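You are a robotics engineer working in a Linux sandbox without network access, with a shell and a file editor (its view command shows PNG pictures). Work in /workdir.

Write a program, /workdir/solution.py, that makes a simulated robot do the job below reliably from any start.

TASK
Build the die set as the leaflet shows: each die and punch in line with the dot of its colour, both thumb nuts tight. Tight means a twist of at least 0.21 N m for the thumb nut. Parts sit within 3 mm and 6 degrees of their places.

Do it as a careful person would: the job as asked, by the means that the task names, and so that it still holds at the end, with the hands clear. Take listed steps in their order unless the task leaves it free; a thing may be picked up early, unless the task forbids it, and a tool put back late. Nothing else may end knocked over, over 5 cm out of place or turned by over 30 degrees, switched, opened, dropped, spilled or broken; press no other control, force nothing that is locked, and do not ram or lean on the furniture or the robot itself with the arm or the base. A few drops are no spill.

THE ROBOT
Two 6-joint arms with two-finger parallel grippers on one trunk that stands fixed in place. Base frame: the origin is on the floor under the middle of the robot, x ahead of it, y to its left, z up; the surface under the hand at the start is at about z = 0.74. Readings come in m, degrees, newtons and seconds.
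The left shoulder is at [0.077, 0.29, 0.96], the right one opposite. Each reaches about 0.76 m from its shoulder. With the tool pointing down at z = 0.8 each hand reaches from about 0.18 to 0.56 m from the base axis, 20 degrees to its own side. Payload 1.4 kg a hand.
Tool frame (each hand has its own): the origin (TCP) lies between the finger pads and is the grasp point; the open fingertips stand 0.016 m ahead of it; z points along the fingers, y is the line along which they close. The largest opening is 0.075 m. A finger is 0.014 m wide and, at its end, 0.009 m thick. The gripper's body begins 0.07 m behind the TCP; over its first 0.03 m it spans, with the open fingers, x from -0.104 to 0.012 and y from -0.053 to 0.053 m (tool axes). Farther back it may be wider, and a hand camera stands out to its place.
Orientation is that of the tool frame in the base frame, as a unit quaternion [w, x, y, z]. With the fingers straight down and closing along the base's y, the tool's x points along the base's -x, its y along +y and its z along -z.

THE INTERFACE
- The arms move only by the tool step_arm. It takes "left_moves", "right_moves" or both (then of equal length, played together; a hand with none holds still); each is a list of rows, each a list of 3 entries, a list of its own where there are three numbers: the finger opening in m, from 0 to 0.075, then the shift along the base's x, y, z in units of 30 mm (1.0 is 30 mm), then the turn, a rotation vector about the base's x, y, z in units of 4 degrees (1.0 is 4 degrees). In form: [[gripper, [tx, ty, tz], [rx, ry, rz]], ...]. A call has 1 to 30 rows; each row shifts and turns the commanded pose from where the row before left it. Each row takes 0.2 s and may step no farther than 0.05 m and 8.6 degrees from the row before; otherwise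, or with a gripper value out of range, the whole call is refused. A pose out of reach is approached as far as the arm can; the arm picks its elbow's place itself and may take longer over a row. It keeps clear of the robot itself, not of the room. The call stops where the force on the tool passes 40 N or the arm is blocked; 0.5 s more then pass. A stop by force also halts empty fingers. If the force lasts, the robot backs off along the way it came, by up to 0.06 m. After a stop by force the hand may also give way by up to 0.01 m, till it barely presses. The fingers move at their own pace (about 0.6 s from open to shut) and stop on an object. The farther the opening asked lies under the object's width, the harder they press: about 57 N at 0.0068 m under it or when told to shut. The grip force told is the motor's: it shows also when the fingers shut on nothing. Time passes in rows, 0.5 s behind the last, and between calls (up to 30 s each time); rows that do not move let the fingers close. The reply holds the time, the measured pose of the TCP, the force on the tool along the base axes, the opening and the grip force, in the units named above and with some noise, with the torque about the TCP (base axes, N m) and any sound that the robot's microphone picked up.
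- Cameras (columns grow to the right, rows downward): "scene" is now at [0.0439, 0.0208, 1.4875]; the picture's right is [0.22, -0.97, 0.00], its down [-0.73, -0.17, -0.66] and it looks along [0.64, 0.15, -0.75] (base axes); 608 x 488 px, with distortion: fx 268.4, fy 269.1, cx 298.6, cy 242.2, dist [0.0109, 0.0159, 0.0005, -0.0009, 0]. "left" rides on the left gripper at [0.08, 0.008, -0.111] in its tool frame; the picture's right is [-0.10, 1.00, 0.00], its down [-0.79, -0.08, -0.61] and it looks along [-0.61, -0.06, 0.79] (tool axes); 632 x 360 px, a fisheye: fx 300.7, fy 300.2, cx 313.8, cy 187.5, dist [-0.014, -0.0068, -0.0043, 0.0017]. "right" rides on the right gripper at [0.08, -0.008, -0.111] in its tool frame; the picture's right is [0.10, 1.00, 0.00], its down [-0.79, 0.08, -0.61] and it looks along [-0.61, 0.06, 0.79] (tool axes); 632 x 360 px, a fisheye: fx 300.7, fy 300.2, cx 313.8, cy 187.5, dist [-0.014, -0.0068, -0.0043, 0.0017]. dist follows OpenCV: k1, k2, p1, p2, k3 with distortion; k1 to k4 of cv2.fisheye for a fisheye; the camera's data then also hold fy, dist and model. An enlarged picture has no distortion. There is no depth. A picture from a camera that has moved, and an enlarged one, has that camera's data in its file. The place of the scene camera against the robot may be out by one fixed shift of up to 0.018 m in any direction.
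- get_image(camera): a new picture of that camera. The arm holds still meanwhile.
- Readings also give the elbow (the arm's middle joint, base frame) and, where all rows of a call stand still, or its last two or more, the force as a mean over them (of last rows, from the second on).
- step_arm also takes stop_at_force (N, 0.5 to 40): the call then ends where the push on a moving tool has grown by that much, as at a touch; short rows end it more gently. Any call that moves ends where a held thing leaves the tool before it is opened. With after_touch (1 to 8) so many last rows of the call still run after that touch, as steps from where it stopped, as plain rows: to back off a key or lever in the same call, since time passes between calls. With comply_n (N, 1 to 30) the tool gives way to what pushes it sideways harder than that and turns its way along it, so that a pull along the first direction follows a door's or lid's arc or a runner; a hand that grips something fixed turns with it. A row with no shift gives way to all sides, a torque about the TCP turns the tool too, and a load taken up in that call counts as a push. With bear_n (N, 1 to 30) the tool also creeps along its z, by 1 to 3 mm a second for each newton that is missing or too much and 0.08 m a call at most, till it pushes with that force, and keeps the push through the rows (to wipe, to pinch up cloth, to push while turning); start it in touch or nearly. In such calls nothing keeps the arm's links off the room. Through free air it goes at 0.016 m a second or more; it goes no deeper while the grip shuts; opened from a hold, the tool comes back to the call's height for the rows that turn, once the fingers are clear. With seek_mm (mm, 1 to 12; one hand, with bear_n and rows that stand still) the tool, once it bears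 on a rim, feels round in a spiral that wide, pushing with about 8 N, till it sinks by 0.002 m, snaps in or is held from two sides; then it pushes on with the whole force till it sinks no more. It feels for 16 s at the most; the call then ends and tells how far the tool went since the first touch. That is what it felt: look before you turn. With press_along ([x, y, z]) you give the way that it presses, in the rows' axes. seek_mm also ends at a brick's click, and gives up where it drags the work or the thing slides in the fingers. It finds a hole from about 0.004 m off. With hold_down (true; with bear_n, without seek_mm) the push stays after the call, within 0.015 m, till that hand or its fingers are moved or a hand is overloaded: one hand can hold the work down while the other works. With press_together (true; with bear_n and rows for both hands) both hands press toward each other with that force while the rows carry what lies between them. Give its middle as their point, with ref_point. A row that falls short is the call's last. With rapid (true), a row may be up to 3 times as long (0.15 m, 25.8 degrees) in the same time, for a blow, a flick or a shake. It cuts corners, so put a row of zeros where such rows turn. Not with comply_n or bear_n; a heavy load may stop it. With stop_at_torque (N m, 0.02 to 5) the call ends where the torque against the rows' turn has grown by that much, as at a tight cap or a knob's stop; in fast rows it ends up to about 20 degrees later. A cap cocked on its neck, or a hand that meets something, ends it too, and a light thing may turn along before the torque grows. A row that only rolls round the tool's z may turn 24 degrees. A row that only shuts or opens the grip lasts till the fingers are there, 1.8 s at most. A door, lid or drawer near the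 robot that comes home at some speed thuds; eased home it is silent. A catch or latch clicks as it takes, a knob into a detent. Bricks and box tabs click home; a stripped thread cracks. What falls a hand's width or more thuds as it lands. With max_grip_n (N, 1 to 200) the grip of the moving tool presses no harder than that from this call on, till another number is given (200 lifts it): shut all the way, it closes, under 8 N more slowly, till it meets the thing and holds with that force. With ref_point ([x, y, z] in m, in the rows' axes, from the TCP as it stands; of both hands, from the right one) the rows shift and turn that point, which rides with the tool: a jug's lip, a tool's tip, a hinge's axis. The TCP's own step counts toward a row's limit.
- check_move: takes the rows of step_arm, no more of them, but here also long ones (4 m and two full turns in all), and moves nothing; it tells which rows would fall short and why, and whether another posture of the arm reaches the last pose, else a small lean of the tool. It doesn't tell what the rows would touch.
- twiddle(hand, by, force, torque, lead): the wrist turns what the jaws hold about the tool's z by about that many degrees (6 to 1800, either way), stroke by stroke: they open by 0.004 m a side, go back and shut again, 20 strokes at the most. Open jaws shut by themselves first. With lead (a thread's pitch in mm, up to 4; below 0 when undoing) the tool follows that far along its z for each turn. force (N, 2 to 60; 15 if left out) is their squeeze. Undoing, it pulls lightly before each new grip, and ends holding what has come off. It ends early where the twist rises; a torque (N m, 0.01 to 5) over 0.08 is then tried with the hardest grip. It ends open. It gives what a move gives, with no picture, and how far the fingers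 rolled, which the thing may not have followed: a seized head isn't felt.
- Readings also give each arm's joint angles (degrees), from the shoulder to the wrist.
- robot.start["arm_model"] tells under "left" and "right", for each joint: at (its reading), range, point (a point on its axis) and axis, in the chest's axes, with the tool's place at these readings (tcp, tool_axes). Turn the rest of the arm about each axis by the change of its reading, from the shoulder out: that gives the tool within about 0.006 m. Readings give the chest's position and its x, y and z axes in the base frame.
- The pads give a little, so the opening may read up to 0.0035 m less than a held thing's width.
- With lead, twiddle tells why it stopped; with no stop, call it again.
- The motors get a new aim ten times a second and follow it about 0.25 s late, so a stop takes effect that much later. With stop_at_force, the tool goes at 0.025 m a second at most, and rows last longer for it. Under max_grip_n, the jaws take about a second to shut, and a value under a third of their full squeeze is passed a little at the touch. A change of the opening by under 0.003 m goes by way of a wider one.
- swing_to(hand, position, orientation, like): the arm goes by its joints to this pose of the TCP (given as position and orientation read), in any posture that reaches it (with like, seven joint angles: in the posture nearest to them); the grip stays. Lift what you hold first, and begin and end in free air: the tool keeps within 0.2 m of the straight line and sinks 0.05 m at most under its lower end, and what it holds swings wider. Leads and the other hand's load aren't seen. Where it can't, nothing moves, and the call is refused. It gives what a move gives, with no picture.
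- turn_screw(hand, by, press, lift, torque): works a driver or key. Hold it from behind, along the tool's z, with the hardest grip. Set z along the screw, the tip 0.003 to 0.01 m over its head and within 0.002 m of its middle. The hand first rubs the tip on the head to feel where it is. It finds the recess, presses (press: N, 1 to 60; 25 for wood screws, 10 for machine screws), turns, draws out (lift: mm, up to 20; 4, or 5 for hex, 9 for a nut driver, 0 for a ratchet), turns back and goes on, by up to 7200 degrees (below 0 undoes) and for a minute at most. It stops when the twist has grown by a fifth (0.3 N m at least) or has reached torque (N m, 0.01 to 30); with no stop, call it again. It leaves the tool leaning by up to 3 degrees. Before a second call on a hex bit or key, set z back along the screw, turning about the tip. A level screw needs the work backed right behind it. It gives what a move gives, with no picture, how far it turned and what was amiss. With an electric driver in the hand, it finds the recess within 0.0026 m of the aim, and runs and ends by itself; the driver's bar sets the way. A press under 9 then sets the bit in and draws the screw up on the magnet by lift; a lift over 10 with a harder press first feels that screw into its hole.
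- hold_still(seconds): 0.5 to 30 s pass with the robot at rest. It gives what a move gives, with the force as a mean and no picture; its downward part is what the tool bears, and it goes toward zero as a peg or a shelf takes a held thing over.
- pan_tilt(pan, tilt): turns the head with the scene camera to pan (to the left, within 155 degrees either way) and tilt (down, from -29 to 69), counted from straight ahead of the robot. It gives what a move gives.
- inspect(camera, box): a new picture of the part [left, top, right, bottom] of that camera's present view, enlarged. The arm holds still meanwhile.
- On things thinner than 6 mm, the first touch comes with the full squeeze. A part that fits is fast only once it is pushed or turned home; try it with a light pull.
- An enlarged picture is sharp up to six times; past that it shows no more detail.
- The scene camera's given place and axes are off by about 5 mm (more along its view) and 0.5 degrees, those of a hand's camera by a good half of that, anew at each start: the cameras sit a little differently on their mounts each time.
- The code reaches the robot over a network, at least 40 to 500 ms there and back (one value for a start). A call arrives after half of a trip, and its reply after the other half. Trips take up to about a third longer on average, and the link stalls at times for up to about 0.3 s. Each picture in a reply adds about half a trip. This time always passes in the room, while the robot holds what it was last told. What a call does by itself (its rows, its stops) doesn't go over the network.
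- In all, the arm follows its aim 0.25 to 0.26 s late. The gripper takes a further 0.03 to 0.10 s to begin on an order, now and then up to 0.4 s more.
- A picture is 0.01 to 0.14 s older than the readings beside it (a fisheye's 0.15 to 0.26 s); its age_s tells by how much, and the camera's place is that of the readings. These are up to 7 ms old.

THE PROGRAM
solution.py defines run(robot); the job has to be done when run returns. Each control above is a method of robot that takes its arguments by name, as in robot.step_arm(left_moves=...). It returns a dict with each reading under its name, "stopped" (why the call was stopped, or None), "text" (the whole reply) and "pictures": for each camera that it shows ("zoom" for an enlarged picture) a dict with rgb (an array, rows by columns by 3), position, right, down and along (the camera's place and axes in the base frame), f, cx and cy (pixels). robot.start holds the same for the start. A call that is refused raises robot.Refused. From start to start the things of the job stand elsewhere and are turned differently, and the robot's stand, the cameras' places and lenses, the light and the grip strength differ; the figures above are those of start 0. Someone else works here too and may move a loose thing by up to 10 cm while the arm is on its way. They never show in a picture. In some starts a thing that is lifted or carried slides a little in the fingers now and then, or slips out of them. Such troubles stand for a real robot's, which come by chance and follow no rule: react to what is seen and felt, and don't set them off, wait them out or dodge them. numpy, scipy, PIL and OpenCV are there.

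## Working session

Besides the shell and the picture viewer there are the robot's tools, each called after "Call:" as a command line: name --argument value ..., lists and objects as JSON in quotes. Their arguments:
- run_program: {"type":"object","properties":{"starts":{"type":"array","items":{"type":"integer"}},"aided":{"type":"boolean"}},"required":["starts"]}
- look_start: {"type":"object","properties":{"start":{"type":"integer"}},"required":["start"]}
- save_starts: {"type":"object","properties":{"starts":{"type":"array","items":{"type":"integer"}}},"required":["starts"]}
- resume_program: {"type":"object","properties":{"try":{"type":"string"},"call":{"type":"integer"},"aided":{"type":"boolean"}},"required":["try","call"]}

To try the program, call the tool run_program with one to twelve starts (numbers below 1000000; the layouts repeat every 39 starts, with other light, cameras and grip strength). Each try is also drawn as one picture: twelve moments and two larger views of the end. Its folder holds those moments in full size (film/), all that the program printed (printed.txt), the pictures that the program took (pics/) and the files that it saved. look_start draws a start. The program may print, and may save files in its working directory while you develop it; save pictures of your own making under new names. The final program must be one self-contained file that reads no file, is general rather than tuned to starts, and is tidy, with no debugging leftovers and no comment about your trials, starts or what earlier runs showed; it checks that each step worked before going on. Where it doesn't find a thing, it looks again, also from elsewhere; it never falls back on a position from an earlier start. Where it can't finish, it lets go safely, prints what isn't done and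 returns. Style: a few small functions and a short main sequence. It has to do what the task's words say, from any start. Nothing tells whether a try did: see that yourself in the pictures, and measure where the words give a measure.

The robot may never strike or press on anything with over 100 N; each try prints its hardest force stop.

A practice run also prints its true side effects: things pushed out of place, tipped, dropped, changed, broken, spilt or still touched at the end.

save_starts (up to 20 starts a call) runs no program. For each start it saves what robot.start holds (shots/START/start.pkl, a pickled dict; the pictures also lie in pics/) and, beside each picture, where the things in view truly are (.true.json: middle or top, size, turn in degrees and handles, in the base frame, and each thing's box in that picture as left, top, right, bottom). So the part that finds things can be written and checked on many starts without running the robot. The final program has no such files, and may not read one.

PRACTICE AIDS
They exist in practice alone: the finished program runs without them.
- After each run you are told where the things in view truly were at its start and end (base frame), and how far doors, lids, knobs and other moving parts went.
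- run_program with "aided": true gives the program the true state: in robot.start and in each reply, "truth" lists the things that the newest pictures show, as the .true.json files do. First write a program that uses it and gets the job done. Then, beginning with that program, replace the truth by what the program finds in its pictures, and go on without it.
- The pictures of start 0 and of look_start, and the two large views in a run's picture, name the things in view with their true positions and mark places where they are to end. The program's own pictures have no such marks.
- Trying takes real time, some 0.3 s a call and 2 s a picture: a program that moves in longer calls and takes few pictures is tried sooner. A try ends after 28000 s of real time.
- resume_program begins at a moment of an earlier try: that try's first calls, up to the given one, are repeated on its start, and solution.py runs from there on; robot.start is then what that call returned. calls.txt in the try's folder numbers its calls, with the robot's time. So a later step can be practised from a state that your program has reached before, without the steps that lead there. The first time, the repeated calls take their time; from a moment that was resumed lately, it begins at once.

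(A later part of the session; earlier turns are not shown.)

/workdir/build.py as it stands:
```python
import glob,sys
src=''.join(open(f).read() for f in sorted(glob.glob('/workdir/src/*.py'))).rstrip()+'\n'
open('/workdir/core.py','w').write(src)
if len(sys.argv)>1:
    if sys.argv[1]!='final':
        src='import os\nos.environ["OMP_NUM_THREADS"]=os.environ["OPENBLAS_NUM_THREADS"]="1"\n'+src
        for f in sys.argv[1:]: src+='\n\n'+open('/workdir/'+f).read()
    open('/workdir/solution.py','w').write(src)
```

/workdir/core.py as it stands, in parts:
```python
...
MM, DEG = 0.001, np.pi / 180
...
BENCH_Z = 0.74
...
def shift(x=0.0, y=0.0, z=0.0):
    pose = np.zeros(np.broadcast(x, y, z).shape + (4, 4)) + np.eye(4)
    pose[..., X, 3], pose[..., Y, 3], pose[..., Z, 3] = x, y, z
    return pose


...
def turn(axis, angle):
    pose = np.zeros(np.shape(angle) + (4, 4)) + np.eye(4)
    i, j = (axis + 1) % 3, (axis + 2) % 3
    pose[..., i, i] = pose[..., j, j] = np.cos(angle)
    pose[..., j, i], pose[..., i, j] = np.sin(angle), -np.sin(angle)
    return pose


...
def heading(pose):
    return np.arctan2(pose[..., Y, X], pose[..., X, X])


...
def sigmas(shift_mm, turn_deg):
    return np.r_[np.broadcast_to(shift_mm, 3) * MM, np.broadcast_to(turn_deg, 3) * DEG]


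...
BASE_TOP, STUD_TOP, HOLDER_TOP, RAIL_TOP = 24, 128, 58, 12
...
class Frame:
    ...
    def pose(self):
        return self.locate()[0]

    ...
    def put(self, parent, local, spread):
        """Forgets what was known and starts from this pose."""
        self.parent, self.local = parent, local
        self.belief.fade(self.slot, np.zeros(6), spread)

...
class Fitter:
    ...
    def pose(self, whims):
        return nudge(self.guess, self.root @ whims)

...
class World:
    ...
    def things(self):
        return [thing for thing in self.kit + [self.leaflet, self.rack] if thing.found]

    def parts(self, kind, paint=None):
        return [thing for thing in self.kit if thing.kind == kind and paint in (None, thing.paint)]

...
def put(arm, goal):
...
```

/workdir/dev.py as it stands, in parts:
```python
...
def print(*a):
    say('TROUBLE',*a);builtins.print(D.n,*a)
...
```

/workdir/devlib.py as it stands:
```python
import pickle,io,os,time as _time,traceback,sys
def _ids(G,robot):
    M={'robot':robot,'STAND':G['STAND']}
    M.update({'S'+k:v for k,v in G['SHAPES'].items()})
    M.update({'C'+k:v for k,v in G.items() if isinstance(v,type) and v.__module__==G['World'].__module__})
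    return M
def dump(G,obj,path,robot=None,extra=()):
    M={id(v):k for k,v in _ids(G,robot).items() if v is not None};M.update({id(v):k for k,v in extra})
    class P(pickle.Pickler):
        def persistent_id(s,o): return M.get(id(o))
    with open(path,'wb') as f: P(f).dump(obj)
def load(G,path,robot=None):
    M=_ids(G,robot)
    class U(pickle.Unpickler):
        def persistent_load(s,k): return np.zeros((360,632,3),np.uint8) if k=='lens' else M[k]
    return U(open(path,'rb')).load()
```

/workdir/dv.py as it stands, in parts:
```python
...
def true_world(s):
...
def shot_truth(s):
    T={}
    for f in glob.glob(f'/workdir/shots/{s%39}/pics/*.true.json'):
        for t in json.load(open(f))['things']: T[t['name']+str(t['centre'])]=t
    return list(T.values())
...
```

```bash
cd /workdir; cat dv.py; cat fk.sh; sed -n 1,200p fake.py
```

```text
from core import *
import pickle,time,glob,sys
np.set_printoptions(precision=3,suppress=True,linewidth=200)
def dots(im,uv,col,r=8):
    for u in uv:
        if np.all(np.abs(u)<1e4): cv2.circle(im,tuple(np.round(u*16).astype(int)),r,col,-1,cv2.LINE_AA,4)
def overlay(world,view,things=None,im=None,scale=1):
    if im is None: im=cv2.resize(view.rgb[...,::-1],None,fx=scale,fy=scale,interpolation=cv2.INTER_CUBIC)
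    for t in things or world.things():
        F=Fitter(view,t.shape,t.paint,t.seen_from(view.camera)[0],np.zeros((6,6)),world.bodies(view.camera.pose,t))
        if len(F.points): dots(im,(F.linearise(np.zeros(6))[0]+.5)*scale-.5,(0,0,255) if t.paint not in('red','orange') else (255,255,0))
    return im
def offsets(world,view,t,span=3):
    """per edge: mean offset in mm (outward for rings) and held share, at the believed pose"""
    T=t.seen_from(view.camera)[0];F=Fitter(view,t.shape,t.paint,T,np.zeros((6,6)),world.bodies(view.camera.pose,t))
    if len(F.points)<5: return {}
    P,_,N=t.shape.outline(inv(T)[:3,3]);N=N[F.visible(T,P)]
    px,n,J=F.linearise(np.zeros(6));tg,s=view.edges_near(px,n,span);o=((tg-px)*n).sum(1)
    out=np.cross(F.tangents,[0,0,1.]);flank=norm(out,axis=1)<.5;out[flank]=F.points[flank]*[1,1,0]
    for k in np.unique(N):
        m=N==k
        if np.ptp(F.tangents[m],axis=0).max()<1e-6 and not flank[m][0]: out[m]*=np.sign(out[m][0]@F.points[m][0])
    out/=norm(out,axis=1,keepdims=True)+1e-9;g=(J[:,:3]*(out@T[:3,:3].T)).sum(1)/1000
    return {int(k):(np.median((o/g)[(N==k)&(s>3)]),((N==k)&(s>3)).sum()/(N==k).sum(),np.median(np.abs(o/g-np.median((o/g)[(N==k)&(s>3)]))[(N==k)&(s>3)])) for k in np.unique(N) if ((N==k)&(s>3)).sum()>2}
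def survey_log(run):
    L=pickle.load(open(run+'/log.pkl','rb'))
    Zs=[r['pictures']['zoom'] for n,k,r in L if n=='inspect' and k['camera']=='scene']
    p=[r['pictures']['scene'] for n,k,r in L if n=='get_image'][0]
    K=np.array([[p['f'],0,p['cx']],[0,p['fy'],p['cy']],[0,0,1]]);K2=K.copy();K2[1,1]=p['f']
    w=World();w.head.put(None,camera_pose(p),sigmas(10,.5))
    v0=View(cv2.undistort(p['rgb'],K,np.array(p['dist']),None,K2),p['f'],(p['cx'],p['cy']),w.head);w.set_bench(v0)
    v=mosaic(Zs,w.head);w.find_leaflet(v)
    return w,v,v0,L
exec(open('/workdir/devlib.py').read())
import core as _core
def rundir(r): return sorted(glob.glob(f'/workdir/runs/{r}*'),key=len)[0]
def at(run,n):
    """world, arm and view just before the picture of call n was used"""
    d=rundir(run);w,name,f,c=load(vars(_core),f'{d}/snap/{n:04d}.pkl');arm=[a for a in w.arms if a.name==name][0]
    p=picfile(run,n) if os.path.isdir(d+'/pics') else None
    for a in w.arms: vars(a.tool).setdefault('load',NO_LOAD)
    for t in w.kit: vars(t).setdefault('goal',None)
    return w,arm,View(cv2.imread(p)[...,::-1].copy() if p else np.zeros((632,632,3),np.uint8),f,c,arm.camera)
def calls(run):
    f=open(rundir(run)+'/calls.pkl','rb');L=[]
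    while True:
        try: L.append(pickle.load(f))
        except EOFError: return L
def sheet(run,ns,out='tmp/a.png',cols=3,size=500,raw=False,after=True):
    ims=[]
    for n in ns:
        w,arm,v=at(run,n)
        if after and not raw:
            for t in sorted(w.things(),key=lambda t:t is not arm.held): w.observe(v,t)
        im=v.rgb[...,::-1].copy() if raw else overlay(w,v)
        im=cv2.resize(im,(size,size),interpolation=cv2.INTER_AREA)[::-1,::-1].copy();cv2.putText(im,str(n),(5,20),0,.6,(255,255,255),2);ims.append(im)
    while len(ims)%cols: ims.append(0*ims[0])
    cv2.imwrite(out,np.vstack([np.hstack(ims[i:i+cols]) for i in range(0,len(ims),cols)]))
def picfile(run,n):
    ns=[c[0] for c in calls(run) if c[1]=='inspect'];P=sorted(glob.glob(rundir(run)+'/pics/*_zoom.png'),key=lambda p:int(p.split('/')[-1].split('_')[0]))
    return P[ns.index(n)+len(P)-len(ns)] if len(P)>=len(ns) else P[ns.index(n)]
class _R:
    def __init__(s,st): s.start=st
def true_world(s):
    import os
    f=f'/workdir/tmp/w{s}.pkl'
    if os.path.exists(f):
        w=load(vars(_core),f)
        for t in w.kit: vars(t).setdefault('goal',None);vars(t).setdefault('tight',False)
        return w
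    if os.path.exists(f'/workdir/runs/008_start{s}'): w,v,v0,L=survey_log(f'/workdir/runs/008_start{s}');T=L[0][2]['truth']
    else: w,v=resurvey([d for d in sorted(glob.glob(f'/workdir/runs/*_start{s}')) if os.path.isdir(d+'/pics')][-1].split('/')[-1]);T=shot_truth(s)
    for t in w.kit: w.search(v,t)
    w.find_rack(v);w.arms=[Arm(_R(start_of(s)),w,h) for h in SIDES]
    for t in w.kit:
        m=[0,0,t.shape.height/2];c=carry(t.pose,np.array([m]))[0]
        M=[np.array(a['centre']) for a in T if a['name']==str(t) or t.kind=='base' and 'base' in a['name']]
        if M:
            e=min(M,key=lambda e:norm(e-c))
            if norm(e-c)<.04:
                for k in(X,Y): t.pin(None,[m],k,e[k],.001)
    for a in w.arms: a.robot=None;a.lens=None
    dump(vars(_core),w,f);return w
def nearest(w,arm,k=3):
    S=w.solids(arm.held);names={id(so):f'{x}#{i}' for x in w.things() for i,so in enumerate(x.shape.solids)};names.update({id(so):n for so,n in zip(FURNITURE+[STAND],['top','wall','sill','stand'])})
    R=[(arm.room(arm.tool.q[None],[x])[0]/MM,names[id(x[0])]) for x in S];return [(round(a,1),b) for a,b in sorted(R)[:k]]
import json,os
def pic(f):
    d=json.load(open(f[:-4]+'.json'));d['rgb']=cv2.imread(f)[...,::-1].copy();return d
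def scene_surveys(run):
    """the scene zooms of a run, by picture file"""
    P=sorted(glob.glob(rundir(run)+'/pics/*_zoom.png'),key=lambda p:int(p.split('/')[-1].split('_')[0]))
    return [p for p in P if json.load(open(p[:-4]+'.json'))['position'][2]>1.4]
def resurvey(run):
    P=list(map(pic,scene_surveys(run)[:5]));w=World();w.head.put(None,camera_pose(P[0]),sigmas(10,.5));w.set_bench(as_view(P[0],w.head))
    v=mosaic(P[1:],w.head);w.find_leaflet(v);return w,v
def shot_truth(s):
    T={}
    for f in glob.glob(f'/workdir/shots/{s%39}/pics/*.true.json'):
        for t in json.load(open(f))['things']: T[t['name']+str(t['centre'])]=t
    return list(T.values())
def survey_at(run,n):
    """the scene mosaic's pictures taken last before call n"""
    ns=[c[0] for c in calls(run) if c[1]=='inspect' and c[2]['camera']=='scene' and c[0]<=n][-4:]
    return [pic(picfile(run,k)) for k in ns]
def last_snap(run,n):
    S=sorted(int(f[-8:-4]) for f in glob.glob(rundir(run)+'/snap/[0-9]*.pkl'));return at(run,max(s for s in S if s<=n))
def restock(run,n,name=None):
    """the world as it was for the scene survey before call n, arms parked, hands empty"""
    w,arm,v=last_snap(run,[c[0] for c in calls(run) if c[1]=='inspect' and c[2]['camera']=='scene' and c[0]<=n][-4])
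    for a in w.arms:
        if a.held: a.held.hand_to(None);a.held.found,a.held,a.tool.load=False,None,NO_LOAD
        a.tool.moved(PARKED)
    return w,mosaic(survey_at(run,n),w.head)

def start_of(s): return pickle.load(open(f'/workdir/shots/{s}/start.pkl','rb'))
cd /workdir; python build.py; for s in ${@:-$(ls -d runs/008_start* | sed 's/.*start//' | sort -n)}; do echo $s; done | xargs -P2 -I{} sh -c 'python fake.py {} 2>&1 | tail -12 | uniq | cut -c1-150; grep -h leeway tmp/fake{}/dev.log | awk "{printf \"%s:%s/%s \",\$1,\$4,\$6} END{print \"\"}"'
"""kinematic stand-in: python fake.py start [upto] ; log in tmp/fake<start>/dev.log"""
import sys,os
os.environ["OMP_NUM_THREADS"]=os.environ["OPENBLAS_NUM_THREADS"]="1"
import dv
s=int(sys.argv[1]);w0=dv.true_world(s);st=dv.start_of(s)
os.makedirs(f'/workdir/tmp/fake{s}',exist_ok=True);os.chdir(f'/workdir/tmp/fake{s}')
import core
G=vars(core);exec(open('/workdir/dev.py').read(),G)
from core import *
class Fake:
    class Refused(Exception): pass
    def __init__(s): s.start=st;s.t=0;s.width={h:.075 for h in SIDES};s.pose={}
    def reply(s):
        r=dict(t=s.t,stopped=None,text='')
        for h,side in SIDES.items():
            q=np.clip(joints_for(side,s.pose[h]),*JOINT_RANGE.T);P=links(side,q)[-1];x,y,z,w=Rotation.from_matrix(P[:3,:3]).as_quat()
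            r.update({h+'_position':P[:3,3],h+'_orientation':[w,x,y,z],h+'_joint angles':np.insert(q/DEG,2,0),h+'_width':s.width[h],h+'_force':[0,0,0],h+'_gripper_force':0,h+'_wrist_torque':[0,0,0]})
        return r
    def step_arm(s,**k):
        for h in SIDES:
            for g,t,r in k.get(h+'_moves',()):
                assert norm(t)*.03<=.05 and norm(r)*4<=8.6 and 0<=g<=.075
                s.pose[h]=nudge(s.pose[h],np.r_[np.array(t)*.03,np.array(r)*4*DEG]);s.t+=.2
                if g<.03 and all(t.fitted for t in w0.kit[2:]): s.width[h]=.0285
                elif g>0: s.width[h]=g
                else:
                    a=[a for a in w0.arms if a.name==h][0];p=a.tool.pose[:3,3]
                    s.width[h]=grip_width(a.held or min(w0.kit[2:],key=lambda t:norm(t.pose[:3,3]+[0,0,t.shape.height]-p)-.06*is_flat(t)*is_over(t,p)))-.001
        s.t+=.8;r=s.reply()
        if 'stop_at_torque' in k:
            a=[a for a in w0.arms if a.name+'_moves' in k][0];t=min(w0.parts('nut'),key=lambda t:norm(t.pose[:3,3]-a.tool.pose[:3,3]));z=max(over_seat(t)-.002,0)
            t.put(w0.base,shift(t.goal.pose[0,3],0,.112+z),sigmas(.3,.3))
            if z==0: r['stopped']='twist'
        return r
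F=Fake();rob=D.rob=Rec(F);D.world=w0
for a in w0.arms: a.robot=rob;F.pose[a.name]=a.aim.copy()
def view(arm,*a,**k): F.t+=.5;D.n+=1
Arm.view=view;World.observe=lambda *a,**k:True;Arm.lag=lambda s,q:np.full(6,1e-9);Arm.droop=lambda s,q:np.zeros(6)
def bv(robot,world):
    for arm in world.arms: arm.park()
G['bench_view']=bv;G['snap']=lambda *a:None
for a in w0.arms: a.park()
if os.environ.get('HOOK'): exec(open('/workdir/'+os.environ['HOOK']).read())
dots=dict(zip(COLOURS,STATIONS));t0=dv.time.time()
try:
    for arm in w0.arms[::-1]: get_bearings(arm)
    for t in w0.kit: t.tight=False
    assemble(rob,w0,dots);stand_clear(w0)
    if 'fake_more' in G: fake_more(rob,w0)
except Trouble as e: builtins.print('FAIL',e)
builtins.print(s,f'calls {D.n} sim {F.t:.0f}s cpu {dv.time.time()-t0:.0f}s picks',open('dev.log').read().count('PICK'))
```

```bash
cd /workdir; cat src/60_arm.py
```

```text
# ---------------------------------------------------------------- moving an arm

PARKED = np.array([-85, -10, 110, 80, 90, 0]) * DEG
JOINT_LAG = np.array([0.25, 0.2, 0.2, 0.33, 0.38, 0.35]) * DEG
LAG_BY_LOAD = np.array([0, 0.056, 0.045, 0.1, 0.1, 0.1]) * DEG
JOINT_GIVE = 1 / np.array([80, 80, 80, 40, 10, 10])
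BENDS = np.array([0.1, 0.15, 0.25, 0.5, 0.5, 0.8]) * DEG
FULL_OPENING, RUNG = 75 * MM, 8 * MM
WRIST_BALLS = np.array([[0, 0, 0, 45], [-35, 0, 35, 38], [-76, -12, 74, 36], [-76, 12, 74, 36]]) * MM


@cache
def hand_cloud(opening):
    """Balls (x, y, z, radius) that stand for the gripper, with the opening in mm."""
    steps = [box((back, front), side * (opening / 2 + np.array([0, thickness])), zs)
             for back, front, thickness, *zs in FINGER_STEPS for side in (-1, 1)]
    solids, balls = steps + [PALM, SLIDE], []
    for solid, (spacing, radius) in zip(solids, 4 * [(4.5 * MM, 0)] + 8 * [(6.5 * MM, 0.5 * MM)]):
        points = solid.skin(spacing)
        depths = [(points @ other.planes[:, :3].T + other.planes[:, 3]).max(1) for other in solids]
        balls += [[*point, radius] for point in points[(np.array(depths) < 0.01 * MM).sum(0) == 1]]
    camera = [[88, y, -121, 17] for y in (-7, 7)] + [[x, 0, -123, 11] for x in range(0, 80, 13)]
    return np.vstack([balls, np.array(camera + [[-44, 0, z, 40] for z in (-115, -140, -170)]) * MM])


def clearances(points, radii, solids, reach=25 * MM):
    """For each set of balls and each solid near any of them, the distance between them, up to the reach."""
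    rows, grown = [np.full(len(points), reach)], reach + radii
    low, high = (points - grown[:, None]).min(1), (points + grown[:, None]).max(1)
    for solid, pose in solids:
        corners = carry(pose, solid.corners)
        least, most = corners.min(0), corners.max(0)
        sets = np.flatnonzero(((low < most) & (high > least)).all(1))
        if len(sets):
            near = np.ones((len(sets), len(radii)), bool)
            for axis in (X, Y, Z):
                near &= np.abs(points[sets, :, axis] - (least + most)[axis] / 2) < (most - least)[axis] / 2 + grown
            which, ball = np.nonzero(near)
            planes = solid.planes @ inv(pose)
            distances = (planes[:, :3] @ points[sets[which], ball].T + planes[:, 3:]).max(0) - radii[ball]
            rows.append(np.full(len(points), reach))
            np.minimum.at(rows[-1], sets[which], distances)
    return np.array(rows).T


class Arm:
    def __init__(self, robot, world, name):
        self.robot, self.world, self.name, self.side = robot, world, name, SIDES[name]
        self.aim, self.moves = self.read_pose(robot.start), 4
        self.tool = Tool(world.belief, self.side, self.read_joints(robot.start))
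        self.lens = robot.start["pictures"][name]
        self.camera = Frame(world.belief, self.tool, inv(self.aim) @ camera_pose(self.lens), sigmas(3, 0.35))
        self.opening = self.width = FULL_OPENING
        self.held = None

    def read_pose(self, reply):
        w, x, y, z = reply[f"{self.name}_orientation"]
        return make_pose(reply[f"{self.name}_position"], Rotation.from_quat([x, y, z, w]))

    def read_joints(self, reply):
        """The joint readings, made finer by the reading of the tool's pose."""
        q = np.delete(reply[f"{self.name}_joint angles"], 2) * DEG
        frames, weights = links(self.side, q), 0.03 * DEG / sigmas(0.05, 0.07)
        twists = joint_twists(self.side, frames) * weights[:, None]
        rest = gap(self.read_pose(reply), frames[-1]) * weights
        return q + np.linalg.solve(twists.T @ twists + np.eye(6), twists.T @ rest)

    def read(self, reply):
        self.tool.moved(self.read_joints(reply))
        self.width = reply[f"{self.name}_width"]

    def resume(self, reply):
        """Goes on from where a call that ends by itself has left the hand."""
        self.read(reply)
        self.aim, self.moves = self.read_pose(reply), 0

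    def blinds(self):
        opening = round(self.width / MM)
        return [PALM, *finger(-1, opening), *finger(1, opening)]

    def rows_to(self, poses):
        """Rows that lead the aim through the poses, in steps that the robot takes without rounding."""
        rows, grain = [], sigmas(0.1, 0.01)
        for pose in poses:
            step = gap(pose, self.aim)
            for left in range(int(max(norm(step[:3]) / (49 * MM), norm(step[3:]) / (8.4 * DEG))) + 1, 0, -1):
                step = (gap(pose, self.aim) / left / grain).round() * grain
                rows.append([float(self.opening), (step[:3] / 0.03).tolist(), (step[3:] / (4 * DEG)).tolist()])
                self.aim = nudge(self.aim, step)
        return rows

    def send(self, poses, **stops):
        """Leads the aim through the poses; tells whether it stopped at a twist that it was told to stop at."""
        rows = self.rows_to(poses)
        for first in range(0, len(rows), 30):
            reply = self.robot.step_arm(**{f"{self.name}_moves": rows[first:first + 30]}, **stops)
            if reply["stopped"]:
                self.resume(reply)
                if stops and ("torque" in reply["stopped"] or "twist" in reply["stopped"]):
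                    return True
                raise Trouble(f"the {self.name} arm {reply['stopped']}")
            self.read(reply)
        return False

    def lag(self, q):
        """How far friction lets each joint trail its aim."""
        return JOINT_LAG + LAG_BY_LOAD * np.abs(self.tool.torques(q))

    def droop(self, q):
        """How far the load draws each joint off its aim."""
        return JOINT_GIVE * load_torques(self.side, links(self.side, q), *self.tool.load)

    def follow(self, path, stride, free=True, again=True, **stops):
        """Leads the joints along the path, allowing for lag and droop; free moves show where the aim truly is."""
        start, runs = self.tool.q, path - path[np.maximum(np.arange(len(path)) - 3, 0)]
        leads = self.lag(path[-1]) * np.sign(runs) * (np.abs(runs) > 0.05 * DEG)
        aims = path + leads - [self.droop(q) for q in path]
        aims[0], lead = joints_for(self.side, self.aim), leads[-1]
        aims = np.clip(aims, *(JOINT_RANGE + [0.3 * DEG, -0.3 * DEG]).T)
        poses = links(self.side, spaced(self.side, aims, stride))[-1]
        stopped = self.send([*poses[1:], poses[-1]], **stops)
        if free:
            wanted, reached = links(self.side, np.array([path[-1], self.tool.q]))[-1]
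            excess = norm(gap(wanted, reached)[:3]) - (14 + 2 * self.tool.load[0] if self.moves > 1 else 25) * MM
            if excess > 0:
                self.send([reached])
                if again and excess < 15 * MM:
                    return self.follow(np.array([self.tool.q, path[-1]]), 10 * MM, again=False)
                raise Trouble(f"the {self.name} arm is held up")
            strain, lag = aims[-1] + self.droop(path[-1]) - self.tool.q, self.lag(self.tool.q)
            slid = (np.abs(self.tool.q - start) > 0.4 * DEG) & (lead != 0)
            surplus = strain - np.where(slid, lead, np.clip(strain, -lag, lag))
            self.aim = links(self.side, aims[-1] - surplus / min(self.moves + 1, 5))[-1]
            self.moves += slid.sum() > 2
        return stopped

    def sweep(self, poses, stride, free=True, **stops):
        """Moves the tool along a curve, given by poses that lie close together."""
        ways = np.sign(np.gradient(self.tool.rough_joints(poses), axis=0))
        return self.follow(np.array(list(map(self.tool.exact_joints, poses, ways))), stride, free, **stops)

    def joints_to(self, pose):
        rough = self.tool.exact_joints(pose, self.tool.way)
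        return self.tool.exact_joints(pose, np.clip(self.tool.way + (rough - self.tool.q) / (0.25 * DEG), -1, 1))

    def slide(self, pose, stride=15 * MM, free=True):
        """Moves the tool along a straight line to the pose."""
        here, end = self.tool.pose, self.joints_to(pose)
        twist = gap(pose, here)
        shares = np.linspace(0, 1, int(norm(twist[:3]) / (8 * MM)) + 2)
        path = self.tool.rough_joints(np.array([nudge(here, twist * share) for share in shares]))
        path += np.outer(1 - shares, self.tool.q - path[0]) + np.outer(shares, end - path[-1])
        self.follow(path, stride, free)

    def miss(self, pose, point):
        """How far a point of the tool is from where the pose would have it."""
        return (carry(pose, point[None]) - carry(self.tool.pose, point[None]))[0]

    def settle(self, pose, across, up=1.5 * MM, point=np.zeros(3), tries=5):
        """Brings the tool to the pose, within the given distances across and up."""
        for _ in range(tries):
            miss = self.miss(pose, point)
            if norm(miss[:2]) < across and abs(miss[Z]) < up and norm(gap(pose, self.tool.pose)[3:]) < 1.2 * DEG:
                return True
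            self.slide(pose)
        return False

    def rise(self, height, stride=15 * MM):
        self.slide(up(height, self.tool.pose), stride)

    def stir(self, radius):
        """Leads the aim twice round a small level circle."""
        angles = np.arange(12) * 60 * DEG
        self.send([*shift(radius * np.cos(angles), radius * np.sin(angles)) @ self.aim, self.aim])

    def grip(self, opening):
        self.opening = opening
        self.send([self.aim])

    def gaps(self, tools, balls, solids):
        """The distances of the solids from the wrist and from these balls of the tool, at each of its poses."""
        wrists = links(self.side, joints_for(self.side, tools))[3]
        points = [carry(poses.astype(np.float32), cloud[:, :3].astype(np.float32))
                  for poses, cloud in ((tools, balls), (wrists, WRIST_BALLS))]
        return clearances(np.concatenate(points, 1), np.r_[balls[:, 3], WRIST_BALLS[:, 3]], solids)

    def room(self, path, solids):
        """The least distance of the arm and its load from the solids, at each of these joint readings."""
        tools = links(self.side, path + self.world.belief.mean[self.tool.offset])[-1]
        balls = hand_cloud(round((self.width if self.held else self.opening) / MM))
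        if self.held:
            load = carry(self.held.seen_from(self.tool)[0], self.held.shape.skin)
            balls = np.vstack([balls, np.c_[load, np.zeros(len(load))]])
        return self.gaps(self.tool.locate(path[-1], np.zeros(6))[0] @ inv(tools[-1]) @ tools, balls, solids).min(1)

    def ladder(self, q, solids):
        """A way up from these joint readings: straight if that is clear, else bending back to where there is room."""
        frames, (ups, backs) = links(self.side, q), np.mgrid[:21, :21] * RUNG
        poses = shift(-backs * frames[0][X, X], -backs * frames[0][Y, X], ups) @ frames[-1]
        least, most = np.minimum(JOINT_RANGE[:, 0] + 6 * DEG, q), np.maximum(JOINT_RANGE[:, 1] - 3 * DEG, q)
        cells = np.clip(joints_for(self.side, poses, least[2]), least, most)
        room = self.room(cells[:, 0], solids)
        if (room > min(room[0] - 1 * MM, 15 * MM)).all():
            return cells[:, 0]
        room = self.room(cells.reshape(-1, 6), solids).reshape(ups.shape)
        tolls = 1 + (12 * MM / np.maximum(room - min(room[0, 0], 0) + 1 * MM, 0.05 * MM)) ** 2
        ways = {(0, 0): (0, [(0, 0)])}
        for i, j in list(np.ndindex(ups.shape))[1:]:
            cost, way = min(ways[cell] for cell in ((i - 1, j), (i, j - 1), (i - 1, j - 1)) if cell in ways)
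            ways[i, j] = cost + tolls[i, j], way + [(i, j)]
        return np.array([cells[cell] for cell in min(ways[len(ups) - 1, j] for j in range(len(ups)))[1]])

    def squeeze(self, path, solids):
        """The room that is wanted along the path, which is less near its ends, and the room that there is."""
        places, room = links(self.side, path)[-1][:, :3, 3], self.room(path, solids)
        from_ends = norm(places[:, None, :2] - places[[0, -1], :2], axis=2)
        return np.minimum((room[[0, -1]] - 3 * MM + 0.4 * from_ends).min(1), 22 * MM), room

    def eased(self, path, solids):
        """The path, bent at random where it is narrowest while that helps, and the room along it."""
        (wanted, room), rng = self.squeeze(path, solids), np.random.default_rng(0)
        rows, wanted = np.arange(len(path)), np.minimum(wanted + 2 * MM, 8 * MM)
        for _ in range(500):
            lacks = shortfall(wanted, room)
            if lacks.max() < 0.3:
                break
            middle = rng.choice(rows, p=lacks / lacks.sum())
            knots = np.clip(middle + rng.integers(2, 9, 3) * [-1, 0, 1], 0, rows[-1])
            bump = np.interp(rows, knots, [0, np.diff(knots).min(), 0], 0, 0)
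            bent, moved, its_room = path + np.outer(bump, rng.normal(size=6) * BENDS), bump > 0, room.copy()
            if moved.any() and (np.abs(bent - JOINT_RANGE.mean(1)) < np.ptp(JOINT_RANGE, axis=1) / 2)[moved].all():
                its_room[moved] = self.room(bent[moved], solids)
                if shortfall(wanted, its_room).sum() + kinks(bent) < lacks.sum() + kinks(path):
                    path, room = bent, its_room
        return path, room

    def thread(self, path, solids):
        """Follows the path, slowly where it is narrow."""
        path, room = self.eased(path, solids)
        if room.min() < min(room[0] - 1 * MM, room[-1] - 1 * MM, 1.5 * MM):
            raise Trouble(f"there is no clear way for the {self.name} arm")
        to_go = np.linspace(4 * MM * len(path), 0, len(path))
        strides = np.minimum(4 * MM + 1.6 * minimum_filter1d(room, 3), 8 * MM + to_go)
        self.follow(path, np.clip(strides, 7 * MM, (32 if self.held else 42) * MM))

    def travel(self, goal):
        """Goes by the joints to these readings on the lowest way that is clear."""
        solids, best = self.world.solids(self.held), (np.inf, None)
        ascent, descent = (drawn_in(self.ladder(q, solids)) for q in (self.tool.q, goal))
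        for out, back in sorted(product(range(0, len(ascent), 5), range(0, len(descent), 5)), key=sum):
            if best[0] > 0.02 * (out + back):
                path = spaced(self.side, np.vstack([ascent[:out + 1], descent[back::-1]]), 10 * MM)
                cost = shortfall(*self.squeeze(path, solids)).max() + 0.02 * (out + back)
                best = min(best, (cost, path), key=lambda way: way[0])
        self.thread(best[1], solids)

    def way_out(self, q, solids):
        """The rungs up from these joint readings to where there is room."""
        rungs = self.ladder(q, solids)
        return rungs[:1 + np.argmax(np.minimum(self.room(rungs, solids), 15 * MM))]

    def retreat(self):
        solids = self.world.solids(self.held)
        rungs = self.way_out(self.tool.q, solids)
        if len(rungs) > 1:
            self.thread(rungs, solids)

    def is_parked(self):
        return np.abs(self.tool.q - PARKED).max() < 3 * DEG

    def park(self):
        if not self.is_parked():
            self.travel(PARKED)
        self.opening = self.opening if self.held else FULL_OPENING

    def view(self, points, least=190):
        """An enlarged picture round these points of the base frame, out of the middle of the camera's view."""
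        rays = carry(inv(self.camera.pose), points)
        aside = norm(rays[:, :2], axis=1, keepdims=True) + 1e-9
        pixels = [self.lens["cx"], self.lens["cy"]] + self.lens["f"] * np.arctan2(aside, rays[:, 2:]) * rays[:, :2] / aside
        size = np.array(self.lens["rgb"].shape[1::-1]) - 1
        low, high = (size - size.min()) / 2, (size + size.min()) / 2
        pixels = np.clip(pixels, low, high)
        half = np.clip(np.ptp(pixels, axis=0).max() + 30, least, size.min()) / 2
        middle = np.clip((pixels.min(0) + pixels.max(0)) / 2, low + half, high - half)
        area = np.r_[middle - half, middle + half].round().astype(int).tolist()
        return as_view(self.robot.inspect(camera=self.name, box=area)["pictures"]["zoom"], self.camera)

    def see_fingers(self):
        """Learns from the open fingers' outline how the camera sits on the hand."""
        view = self.view(carry(self.tool.pose, box((0, 1), (-45, 45), (-10, 20)).corners))
        guess, jacobian = self.tool.seen_from(self.camera)
        fit = Fitter(view, FINGER_OUTLINES, None, guess, self.tool.doubt(self.camera), []).run()
        if fit.score > SURE_FIT:
            self.world.belief.learn(jacobian, fit.information, fit.pull)
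        return fit.score > SURE_FIT


def shortfall(wanted, room):
    """How badly the room falls short of what is wanted."""
    lack = np.maximum(wanted - room, 0)
    return lack / np.maximum(room - np.minimum(wanted, 0) + 3 * MM, 1 * MM)


def kinks(path):
    return 0.004 * np.sum((np.diff(path, 2, axis=0) / BENDS) ** 2)


def drawn_in(path):
    """The joint path, carried on till the arm is folded as when it is parked."""
    return np.vstack([path[:-1], np.linspace(path[-1], np.r_[path[-1, 0], PARKED[1:4], path[-1, 4:]], 11)])


def spaced(side, path, stride):
    """The joint path in even rows, none of which takes the tool farther than the stride or turns it much."""
    shares = np.linspace(0, len(path) - 1, 8 * len(path) + 17)
    fine = np.array([np.interp(shares, np.arange(len(path)), column) for column in path.T]).T
    poses = links(side, fine)[-1]
    shifts = norm(np.diff(poses[:, :3, 3], axis=0), axis=1)
    turns = norm(np.diff(poses[:, :3, :3], axis=0), axis=(1, 2)) / np.sqrt(2)
    strides = np.interp(shares[1:], np.arange(len(path)), np.broadcast_to(stride, len(path)))
    turns = np.maximum(turns, 0.85 * np.abs(np.diff(fine, axis=0)).max(1))
    rows = np.r_[0, np.cumsum(np.maximum(shifts / strides, turns / np.minimum(7.5 * DEG, strides / 0.11)) + 1e-9)]
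    marks = np.linspace(0, rows[-1], int(rows[-1]) + 2)
    return np.array([np.interp(marks, rows, column) for column in fine.T]).T
```

```bash
cd /workdir; timeout 100 python build.py; timeout 60 python - <<'E'
from dv import *
for t in shot_truth(24): print({k:v for k,v in t.items() if k not in('box',)})
w=true_world(23)
for t in w.things(): print(t,t.pose[:3,3],heading(t.pose)/DEG,t.parent)
print(w.bench.pose,w.bench_half)
E
ls runs/036_start24/pics | head -20
```

```text
{'name': 'die set base', 'centre': [0.249, 0.215, 0.804], 'size': [0.17, 0.08, 0.128], 'yaw': -4.0, 'tilt': 0, 'foot_top_z': [0.74, 0.868]}
{'name': 'green die', 'centre': [0.27, -0.193, 0.752], 'size': [0.019, 0.019, 0.024], 'yaw': -40.0, 'tilt': 0, 'foot_top_z': [0.74, 0.764]}
{'name': 'green punch', 'centre': [0.375, -0.149, 0.777], 'size': [0.015, 0.015, 0.061], 'yaw': -91.0, 'tilt': 0, 'foot_top_z': [0.747, 0.808]}
{'name': 'red die', 'centre': [0.332, -0.107, 0.798], 'size': [0.019, 0.019, 0.024], 'yaw': -91.0, 'tilt': 0, 'foot_top_z': [0.786, 0.81]}
{'name': 'red punch', 'centre': [0.373, -0.228, 0.777], 'size': [0.015, 0.015, 0.061], 'yaw': -91.0, 'tilt': 0, 'foot_top_z': [0.747, 0.808]}
{'name': 'yellow die', 'centre': [0.329, -0.227, 0.798], 'size': [0.019, 0.019, 0.024], 'yaw': -91.0, 'tilt': 0, 'foot_top_z': [0.786, 0.81]}
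{'name': 'yellow punch', 'centre': [0.376, -0.109, 0.777], 'size': [0.015, 0.015, 0.061], 'yaw': -91.0, 'tilt': 0, 'foot_top_z': [0.747, 0.808]}
{'name': 'blue die', 'centre': [0.246, -0.296, 0.752], 'size': [0.019, 0.019, 0.024], 'yaw': -101.0, 'tilt': 0, 'foot_top_z': [0.74, 0.764]}
{'name': 'blue punch', 'centre': [0.374, -0.188, 0.777], 'size': [0.015, 0.015, 0.061], 'yaw': -91.0, 'tilt': 0, 'foot_top_z': [0.747, 0.808]}
{'name': 'black stripper plate', 'centre': [0.357, 0.493, 0.756], 'size': [0.16, 0.042, 0.008], 'yaw': -78.0, 'tilt': 0, 'foot_top_z': [0.752, 0.76]}
{'name': 'silver punch plate', 'centre': [0.431, 0.509, 0.757], 'size': [0.16, 0.042, 0.01], 'yaw': -78.0, 'tilt': 0, 'foot_top_z': [0.752, 0.762]}
{'name': 'orange top plate', 'centre': [0.261, 0.535, 0.757], 'size': [0.16, 0.042, 0.012], 'yaw': -85.0, 'tilt': 8, 'foot_top_z': [0.74, 0.775]}
{'name': 'bronze spacer', 'centre': [0.44, -0.13, 0.748], 'size': [0.022, 0.022, 0.016], 'yaw': 150.0, 'tilt': 0, 'foot_top_z': [0.74, 0.756]}
{'name': 'purple spring', 'centre': [0.348, -0.301, 0.756], 'size': [0.022, 0.022, 0.032], 'yaw': -132.0, 'tilt': 0, 'foot_top_z': [0.74, 0.772]}
{'name': 'bronze spacer', 'centre': [0.19, -0.272, 0.748], 'size': [0.022, 0.022, 0.016], 'yaw': 128.0, 'tilt': 0, 'foot_top_z': [0.74, 0.756]}
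{'name': 'purple spring', 'centre': [0.28, -0.253, 0.756], 'size': [0.022, 0.022, 0.032], 'yaw': 57.0, 'tilt': 0, 'foot_top_z': [0.74, 0.772]}
silver base [0.269 0.104 0.74 ] 87.37711982621347 None
silver holder [ 0.43  -0.233  0.74 ] -92.71459164959263 None
silver punch plate [0.434 0.47  0.752] 105.848928505408 None
black stripper plate [0.36  0.449 0.752] 105.96608680235789 None
orange top plate [0.281 0.435 0.752] 95.76790120719001 None
green die [0.358 0.037 0.74 ] 0.07303199323656354 None
red die [ 0.411 -0.172  0.786] -92.71463550151181 silver holder
yellow die [ 0.405 -0.292  0.786] -92.71488567085106 silver holder
blue die [ 0.306 -0.379  0.74 ] 0.07352488345353284 None
green punch [ 0.453 -0.215  0.747] -92.71477698745811 silver holder
red punch [ 0.449 -0.295  0.747] -92.71495442887885 silver holder
yellow punch [ 0.455 -0.175  0.747] -92.71462552346584 silver holder
blue punch [ 0.451 -0.255  0.747] -92.71486172867056 silver holder
bronze spacer [ 0.401 -0.392  0.74 ] 0.07079471643323021 None
purple spring [ 0.476 -0.378  0.74 ] 0.07077432995463405 None
black nut [ 0.282 -0.182  0.74 ] 0.07077549359459812 None
bronze spacer [ 0.569 -0.221  0.74 ] 0.07075448104626689 None
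purple spring [ 0.372 -0.044  0.74 ] 0.07073055905083817 None
black nut [ 0.298 -0.262  0.74 ] 0.07073603616497513 None
bench leaflet [0.413 0.111 0.74 ] 0.003490882101237191 <core.Frame object at 0x7f1529184910>
None rack [0.36  0.449 0.74 ] 105.9712555295348 None
[[ 1.     0.001  0.     0.416]
 [-0.001  1.     0.     0.103]
 [ 0.     0.     1.     0.74 ]
 [ 0.     0.     0.     1.   ]] [0.221 0.573]
000_left.json
000_left.png
000_right.json
000_right.png
000_scene.json
000_scene.png
001_zoom.json
001_zoom.png
004_zoom.json
004_zoom.png
008_zoom.json
008_zoom.png
009_zoom.json
009_zoom.png
010_zoom.json
010_zoom.png
011_zoom.json
011_zoom.png
012_zoom.json
012_zoom.png
```

View /workdir/shots/24/pics/000_scene.png

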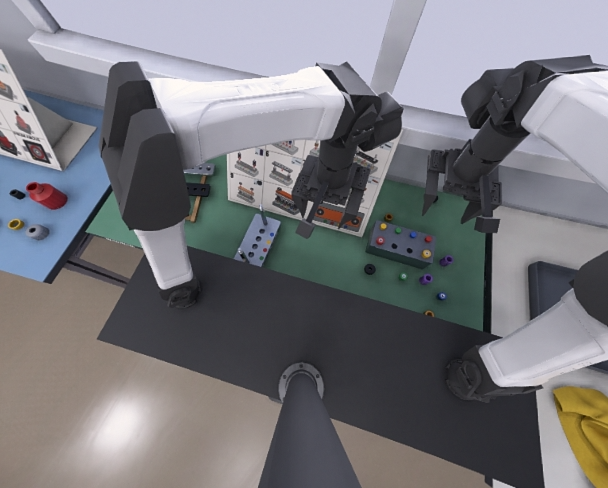

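```bash
cd /workdir; ls runs/036_start24; cat runs/036_start24/printed.txt | head -30; grep -il nut runs/036_start24/*.* | head; grep -h -i -o '"name": "[^"]*nut[^"]*"' shots/*/pics/*.true.json | sort | uniq -c; cat t_nut.py
```

```text
calls.pkl
calls.txt
dev.log
film
film.png
pics
printed.txt
snap
solution.py
10 the base or the holder is not in sight
16 the base or the holder is not in sight
22 the base or the holder is not in sight
70 the left arm is held up
75 the left arm is held up
81 the left arm is held up
85 the left arm is held up
124 the right arm is held up
152 the left arm is held up
153 there is no clear way for the left arm
154 there is no clear way for the left arm
155 there is no clear way for the left arm
156 there is no clear way for the left arm
156 STOP the red die is not in its place
157 there is no clear way for the left arm
162 the left arm is held up
undone ['silver punch plate', 'black stripper plate', 'orange top plate', 'green die', 'red die', 'yellow die', 'blue die', 'green punch', 'red punch', 'yellow punch', 'blue punch', 'bronze spacer', 'purple spring', 'black nut', 'bronze spacer', 'purple spring', 'black nut'] [False, False]
cpu 295
runs/036_start24/dev.log
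runs/036_start24/printed.txt
runs/036_start24/solution.py
      6 "name": "thumb nut"
from dv import *
for run in sorted(glob.glob(f'runs/{sys.argv[1]}_*')):
    C=calls(run[5:]);out=[]
    for i,c in enumerate(C):
        if c[1]=='step_arm' and c[2].get('stop_at_torque',0)>.2:
            h='left' if 'left_moves' in c[2] else 'right';r=c[3]
            out.append(f"{c[0]}:{'STOP' if r['stopped'] else 'free'} {C[i-1][3][h+'_wrist_torque'][2]:.2f}>{r[h+'_wrist_torque'][2]:.2f} dJ6 {r[h+'_joint angles'][6]-C[i-1][3][h+'_joint angles'][6]:.0f}")
    print(run[5:],' | '.join(out))
```

```bash
cd /workdir; cat > synth.py <<'E'
"""synthetic worlds: from truth (python synth.py 24) or at random (python synth.py 1000 1001 ...) -> tmp/w<s>.pkl"""
from dv import *
import core as _c
def blank(mid,leaf=(0,0,0)):
    w=true_world(23);w.bench.put(None,shift(mid[0],mid[1],BENCH_Z),sigmas(.5,.05))
    w.leaflet.put(w.bench,shift(leaf[0],leaf[1])@turn(Z,leaf[2]*DEG),sigmas(.5,.05));return w
def lay(t,x,y,z,yaw=0,parent=None): t.put(parent,shift(x,y,z)@turn(Z,yaw*DEG),sigmas(.5,.1))
def seat(w,t,x,y): t.put(w.holder,shift(x*MM,y*MM,(HOLDER_TOP-t.shape.drums[0].foot)*MM),sigmas(.3,.1));w.seat_rows[t.kind]=y*MM
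if sys.argv[1:]==['24']:
    w=blank((.366,.153),(0,-.03,0));B=BENCH_Z
    lay(w.base,.249,.215,B,-4);lay(w.holder,.352,-.168,B,-91)
    lay(w.parts('stripper plate')[0],.357,.493,.752,-78);lay(w.parts('punch plate')[0],.431,.509,.752,-78);lay(w.rack,.357,.493,B,-78)
    w.parts('top plate')[0].put(None,shift(.261,.535,.757)@turn(Z,-85*DEG)@turn(Y,8*DEG)@shift(z=-.006),sigmas(.5,.1))
    for c,x in zip(('yellow','green','blue','red'),(-60,-20,20,60)): seat(w,w.parts('punch',c)[0],x,22)
    seat(w,w.parts('die','red')[0],-60,-22);seat(w,w.parts('die','yellow')[0],60,-22)
    lay(w.parts('die','green')[0],.27,-.193,B);lay(w.parts('die','blue')[0],.246,-.296,B)
    for t,p in zip(w.parts('spacer')+w.parts('spring')+w.parts('nut'),[(.44,-.13),(.19,-.272),(.348,-.301),(.28,-.253),(.265,-.10),(.25,-.03)]): lay(t,*p,B)
    for t in w.things(): print(t,t.pose[:3,3])
    dump(vars(_c),w,'tmp/w24.pkl')
E
timeout 60 python synth.py 24 && timeout 560 bash fk.sh 24 23
```

```text
silver base [0.249 0.215 0.74 ]
silver holder [ 0.352 -0.168  0.74 ]
silver punch plate [0.431 0.509 0.752]
black stripper plate [0.357 0.493 0.752]
orange top plate [0.261 0.536 0.751]
green die [ 0.27  -0.193  0.74 ]
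red die [ 0.331 -0.108  0.786]
yellow die [ 0.329 -0.228  0.786]
blue die [ 0.246 -0.296  0.74 ]
green punch [ 0.374 -0.148  0.747]
red punch [ 0.373 -0.228  0.747]
yellow punch [ 0.375 -0.108  0.747]
blue punch [ 0.374 -0.188  0.747]
bronze spacer [ 0.44 -0.13  0.74]
purple spring [ 0.348 -0.301  0.74 ]
black nut [ 0.265 -0.1    0.74 ]
bronze spacer [ 0.19  -0.272  0.74 ]
purple spring [ 0.28  -0.253  0.74 ]
black nut [ 0.25 -0.03  0.74]
bench leaflet [0.366 0.123 0.74 ]
None rack [0.357 0.493 0.74 ]
23 calls 531 sim 843s cpu 86s picks 18
101:1.8/1.8 138:1.0/1.0 138:-22.7/7.2 
FAIL the yellow die is not in its place
24 calls 204 sim 251s cpu 306s picks 10
58:-29.4/5.9 96:-8.7/6.0 96:-18.2/7.0 132:-8.7/6.1 132:-18.1/6.9 168:-8.7/6.1 168:-18.1/6.9 
```

```bash
cd /workdir; cut -c1-190 tmp/fake24/dev.log | grep -v "^.*HOLD" | head -70
```

```text
   1    3.6 travel left [-85. -10. 110.  80.  90.   0.] miss [ 0.  0. -0.  0.  0.  0.]
   2    7.2 travel right [-85. -10. 110.  80.  90.   0.] miss [ 0.  0. -0.  0.  0.  0.]
   3   13.2 travel right [70.  38.6 54.4 76.8 90.2 -0.2] miss [-0.   0.  -0.1  0.  -0.  -0. ]
   5   16.7 travel right [ 24.1   4.8 107.8  57.1  90.2  -0.2] miss [ 0.  0. -0.  0. -0.  0.]
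   7   20.4 travel right [72.3 48.7 47.  84.5 90.2  2.5] miss [-0.   0.  -0.1  0.  -0.  -0. ]
   9   22.7 travel right [69.6 26.1 79.  54.6 90.2 -0.2] miss [-0.  0. -0.  0. -0.  0.]
  11   29.2 travel right [-85. -10. 110.  80.  90.   0.] miss [ 0. -0.  0. -0. -0.  0.]
  12   33.4 travel left [ 24.4 -20.9 123.   67.6  89.8   0.2] miss [-0.  0. -0.  0. -0. -0.]
  14   36.9 travel left [58.2 37.5 63.1 69.6 89.8  0.2] miss [-0.  0. -0.  0. -0. -0.]
  16   41.0 travel left [ 14.7 -13.2 127.7  65.3  89.8  40.9] miss [-0.  0. -0.  0. -0.  0.]
  18   45.5 travel left [ 20.3 -27.2 131.3  63.6  73.7 -52.6] miss [ 0.  0. -0.  0. -0.  0.]
  19   45.5 plan cost 5.2 3.3s
  19   45.5 PICK red die left tilt -10 roll 0 [ 0.3 -0.9 32. ] 
  20   50.0  travel left [ 65.1  51.8  62.4  64.9 100.1 -96.4] miss [ 0.  0. -0.  0.  0.  0.]
  22   51.9  slide 15.9 miss [ 0. -0.  0.  0. -0.  0.] F [0, 0, 0]
  24   53.6  slide 14.0 miss [-0.  -0.   0.1  0.  -0.   0. ] F [0, 0, 0]
  26   55.1  grip 0.0 -> 18.0 0
  27   56.7  slide 30.0 miss [-0.  -0.   0.1 -0.   0.  -0. ] F [0, 0, 0]
  28   56.7 hold [ 0.  -0.  -0.1  0.   0.  -0. ]
  28   56.7 PUT red die silver base [-12.5   0.   12. ]
  28   56.7  release 0.0
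  29   61.4  travel left [ 37.   13.1 134.1  41.   95.2 -32.2] miss [ 0. -0. -0.  0. -0.  0.]
  30   61.4  over [ 0.   0.1 30. ] entry 12 L0.0
  31   63.3  slide 14.0 miss [-0.1 -0.   0.1  0.   0.   0. ] F [0, 0, 0]
  32   63.3  over [ 0.1  0.  15.9] entry 12 L0.0
  33   65.4  slide 10.0 miss [-0. -0.  0.  0.  0.  0.] F [0, 0, 0]
  34   65.4  over [0.  0.  5.9] entry 12 L0.0
  35   67.3  slide 6.4 miss [-0.1 -0.   0.   0.   0.   0. ] F [0, 0, 0]
  36   67.3  over [ 0.1  0.  -0.5] entry 12 L0.0
  37   68.8  grip 26.0 -> 26.0 0
  38   70.2  slide 25.0 miss [ 0.  -0.   0.1 -0.  -0.  -0. ] F [0, 0, 0]
  39   70.2 result red die [0. 0. 0.] L0.0
  39   70.2 plan cost 44.0 28.1s
  39   70.2 PICK yellow die right tilt 0 roll 0 [ 0.5  0.2 31. ] 
  40   76.7  travel left [-85. -10. 110.  80.  90.   0.] miss [-0. -0.  0.  0. -0. -0.]
  41   83.1  travel right [ 24.2   9.9 126.   44.2  90.1 -85.2] miss [ 0.  0.  0. -0. -0.  0.]
  43   85.0  slide 16.1 miss [-0.  -0.  -0.1 -0.  -0.  -0. ] F [0, 0, 0]
  45   86.7  slide 14.1 miss [ 0.  -0.  -0.1 -0.  -0.  -0. ] F [0, 0, 0]
  47   88.2  grip 0.0 -> 18.0 0
  48   89.8  slide 30.0 miss [ 0.  -0.  -0.1 -0.   0.  -0. ] F [0, 0, 0]
  49   89.8 hold [ 0.   0.   0.1 -0.   0.   0. ]
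  49   89.8 PUT yellow die None [294.8  -0.2 740. ]
  49   89.8  release 0.0
  50   93.9  travel right [53.  44.  88.5 47.7 90.2 -7. ] miss [-0.  0. -0. -0. -0.  0.]
  51   93.9  over [ 0.  -0.  18.1] entry 0 L0.0
  52   95.8  slide 14.1 miss [ 0.   0.  -0.1 -0.   0.  -0. ] F [0, 0, 0]
  53   95.8  over [ 0.  -0.   4.1] entry 0 L0.0
  54   97.5  slide 4.6 miss [ 0.   0.  -0.1 -0.   0.  -0. ] F [0, 0, 0]
  55   97.5  over [ 0.  -0.  -0.4] entry 0 L0.0
  56   99.0  grip 26.0 -> 26.0 0
  57  100.4  slide 25.0 miss [ 0.   0.1 -0.2 -0.   0.  -0. ] F [0, 0, 0]
  58  100.4 result yellow die [-0.  -0.  -0.4] L0.0
  58  100.4  leeway -29.4 room 5.9 ends 9.4 18.9 bent [ 0.7  1.3  2.4 13.9  9.  12.5]
  58  100.4 plan cost 42.2 29.9s
  58  100.4 PICK yellow die right tilt 10 roll 0 [ 1.9  0.3 31.8] 
  59  102.5  travel right [ 51.7  33.6 102.2  33.9  90.5   2. ] miss [ 0.  0. -0. -0. -0.  0.]
  61  104.4  slide 16.2 miss [-0.   0.1 -0.1  0.   0.  -0. ] F [0, 0, 0]
  63  106.1  slide 14.1 miss [-0.   0.1 -0.1 -0.   0.  -0. ] F [0, 0, 0]
  65  107.6  grip 0.0 -> 18.0 0
  66  109.2  slide 30.0 miss [-0.   0.  -0.1  0.   0.   0. ] F [0, 0, 0]
  67  109.2 hold [0.1 0.  0.1 0.  0.  0. ]
  67  109.2 PUT yellow die None [264.8  29.8 740. ]
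  67  109.2  release 0.0
  68  111.3  travel right [ 58.5  36.7 100.3  32.8  88.8  -5.8] miss [ 0.  0. -0. -0. -0.  0.]
  69  111.3  over [ 0.1  0.1 18.1] entry 0 L0.0
  70  113.2  slide 14.1 miss [-0.1  0.  -0.1 -0.   0.   0. ] F [0, 0, 0]
  71  113.2  over [-0.   0.1  4.1] entry 0 L0.0
  72  114.9  slide 4.6 miss [-0.1  0.  -0.1 -0.   0.   0. ] F [0, 0, 0]
  73  114.9  over [-0.1  0.1 -0.4] entry 0 L0.0
  74  116.4  grip 26.0 -> 26.0 0
```

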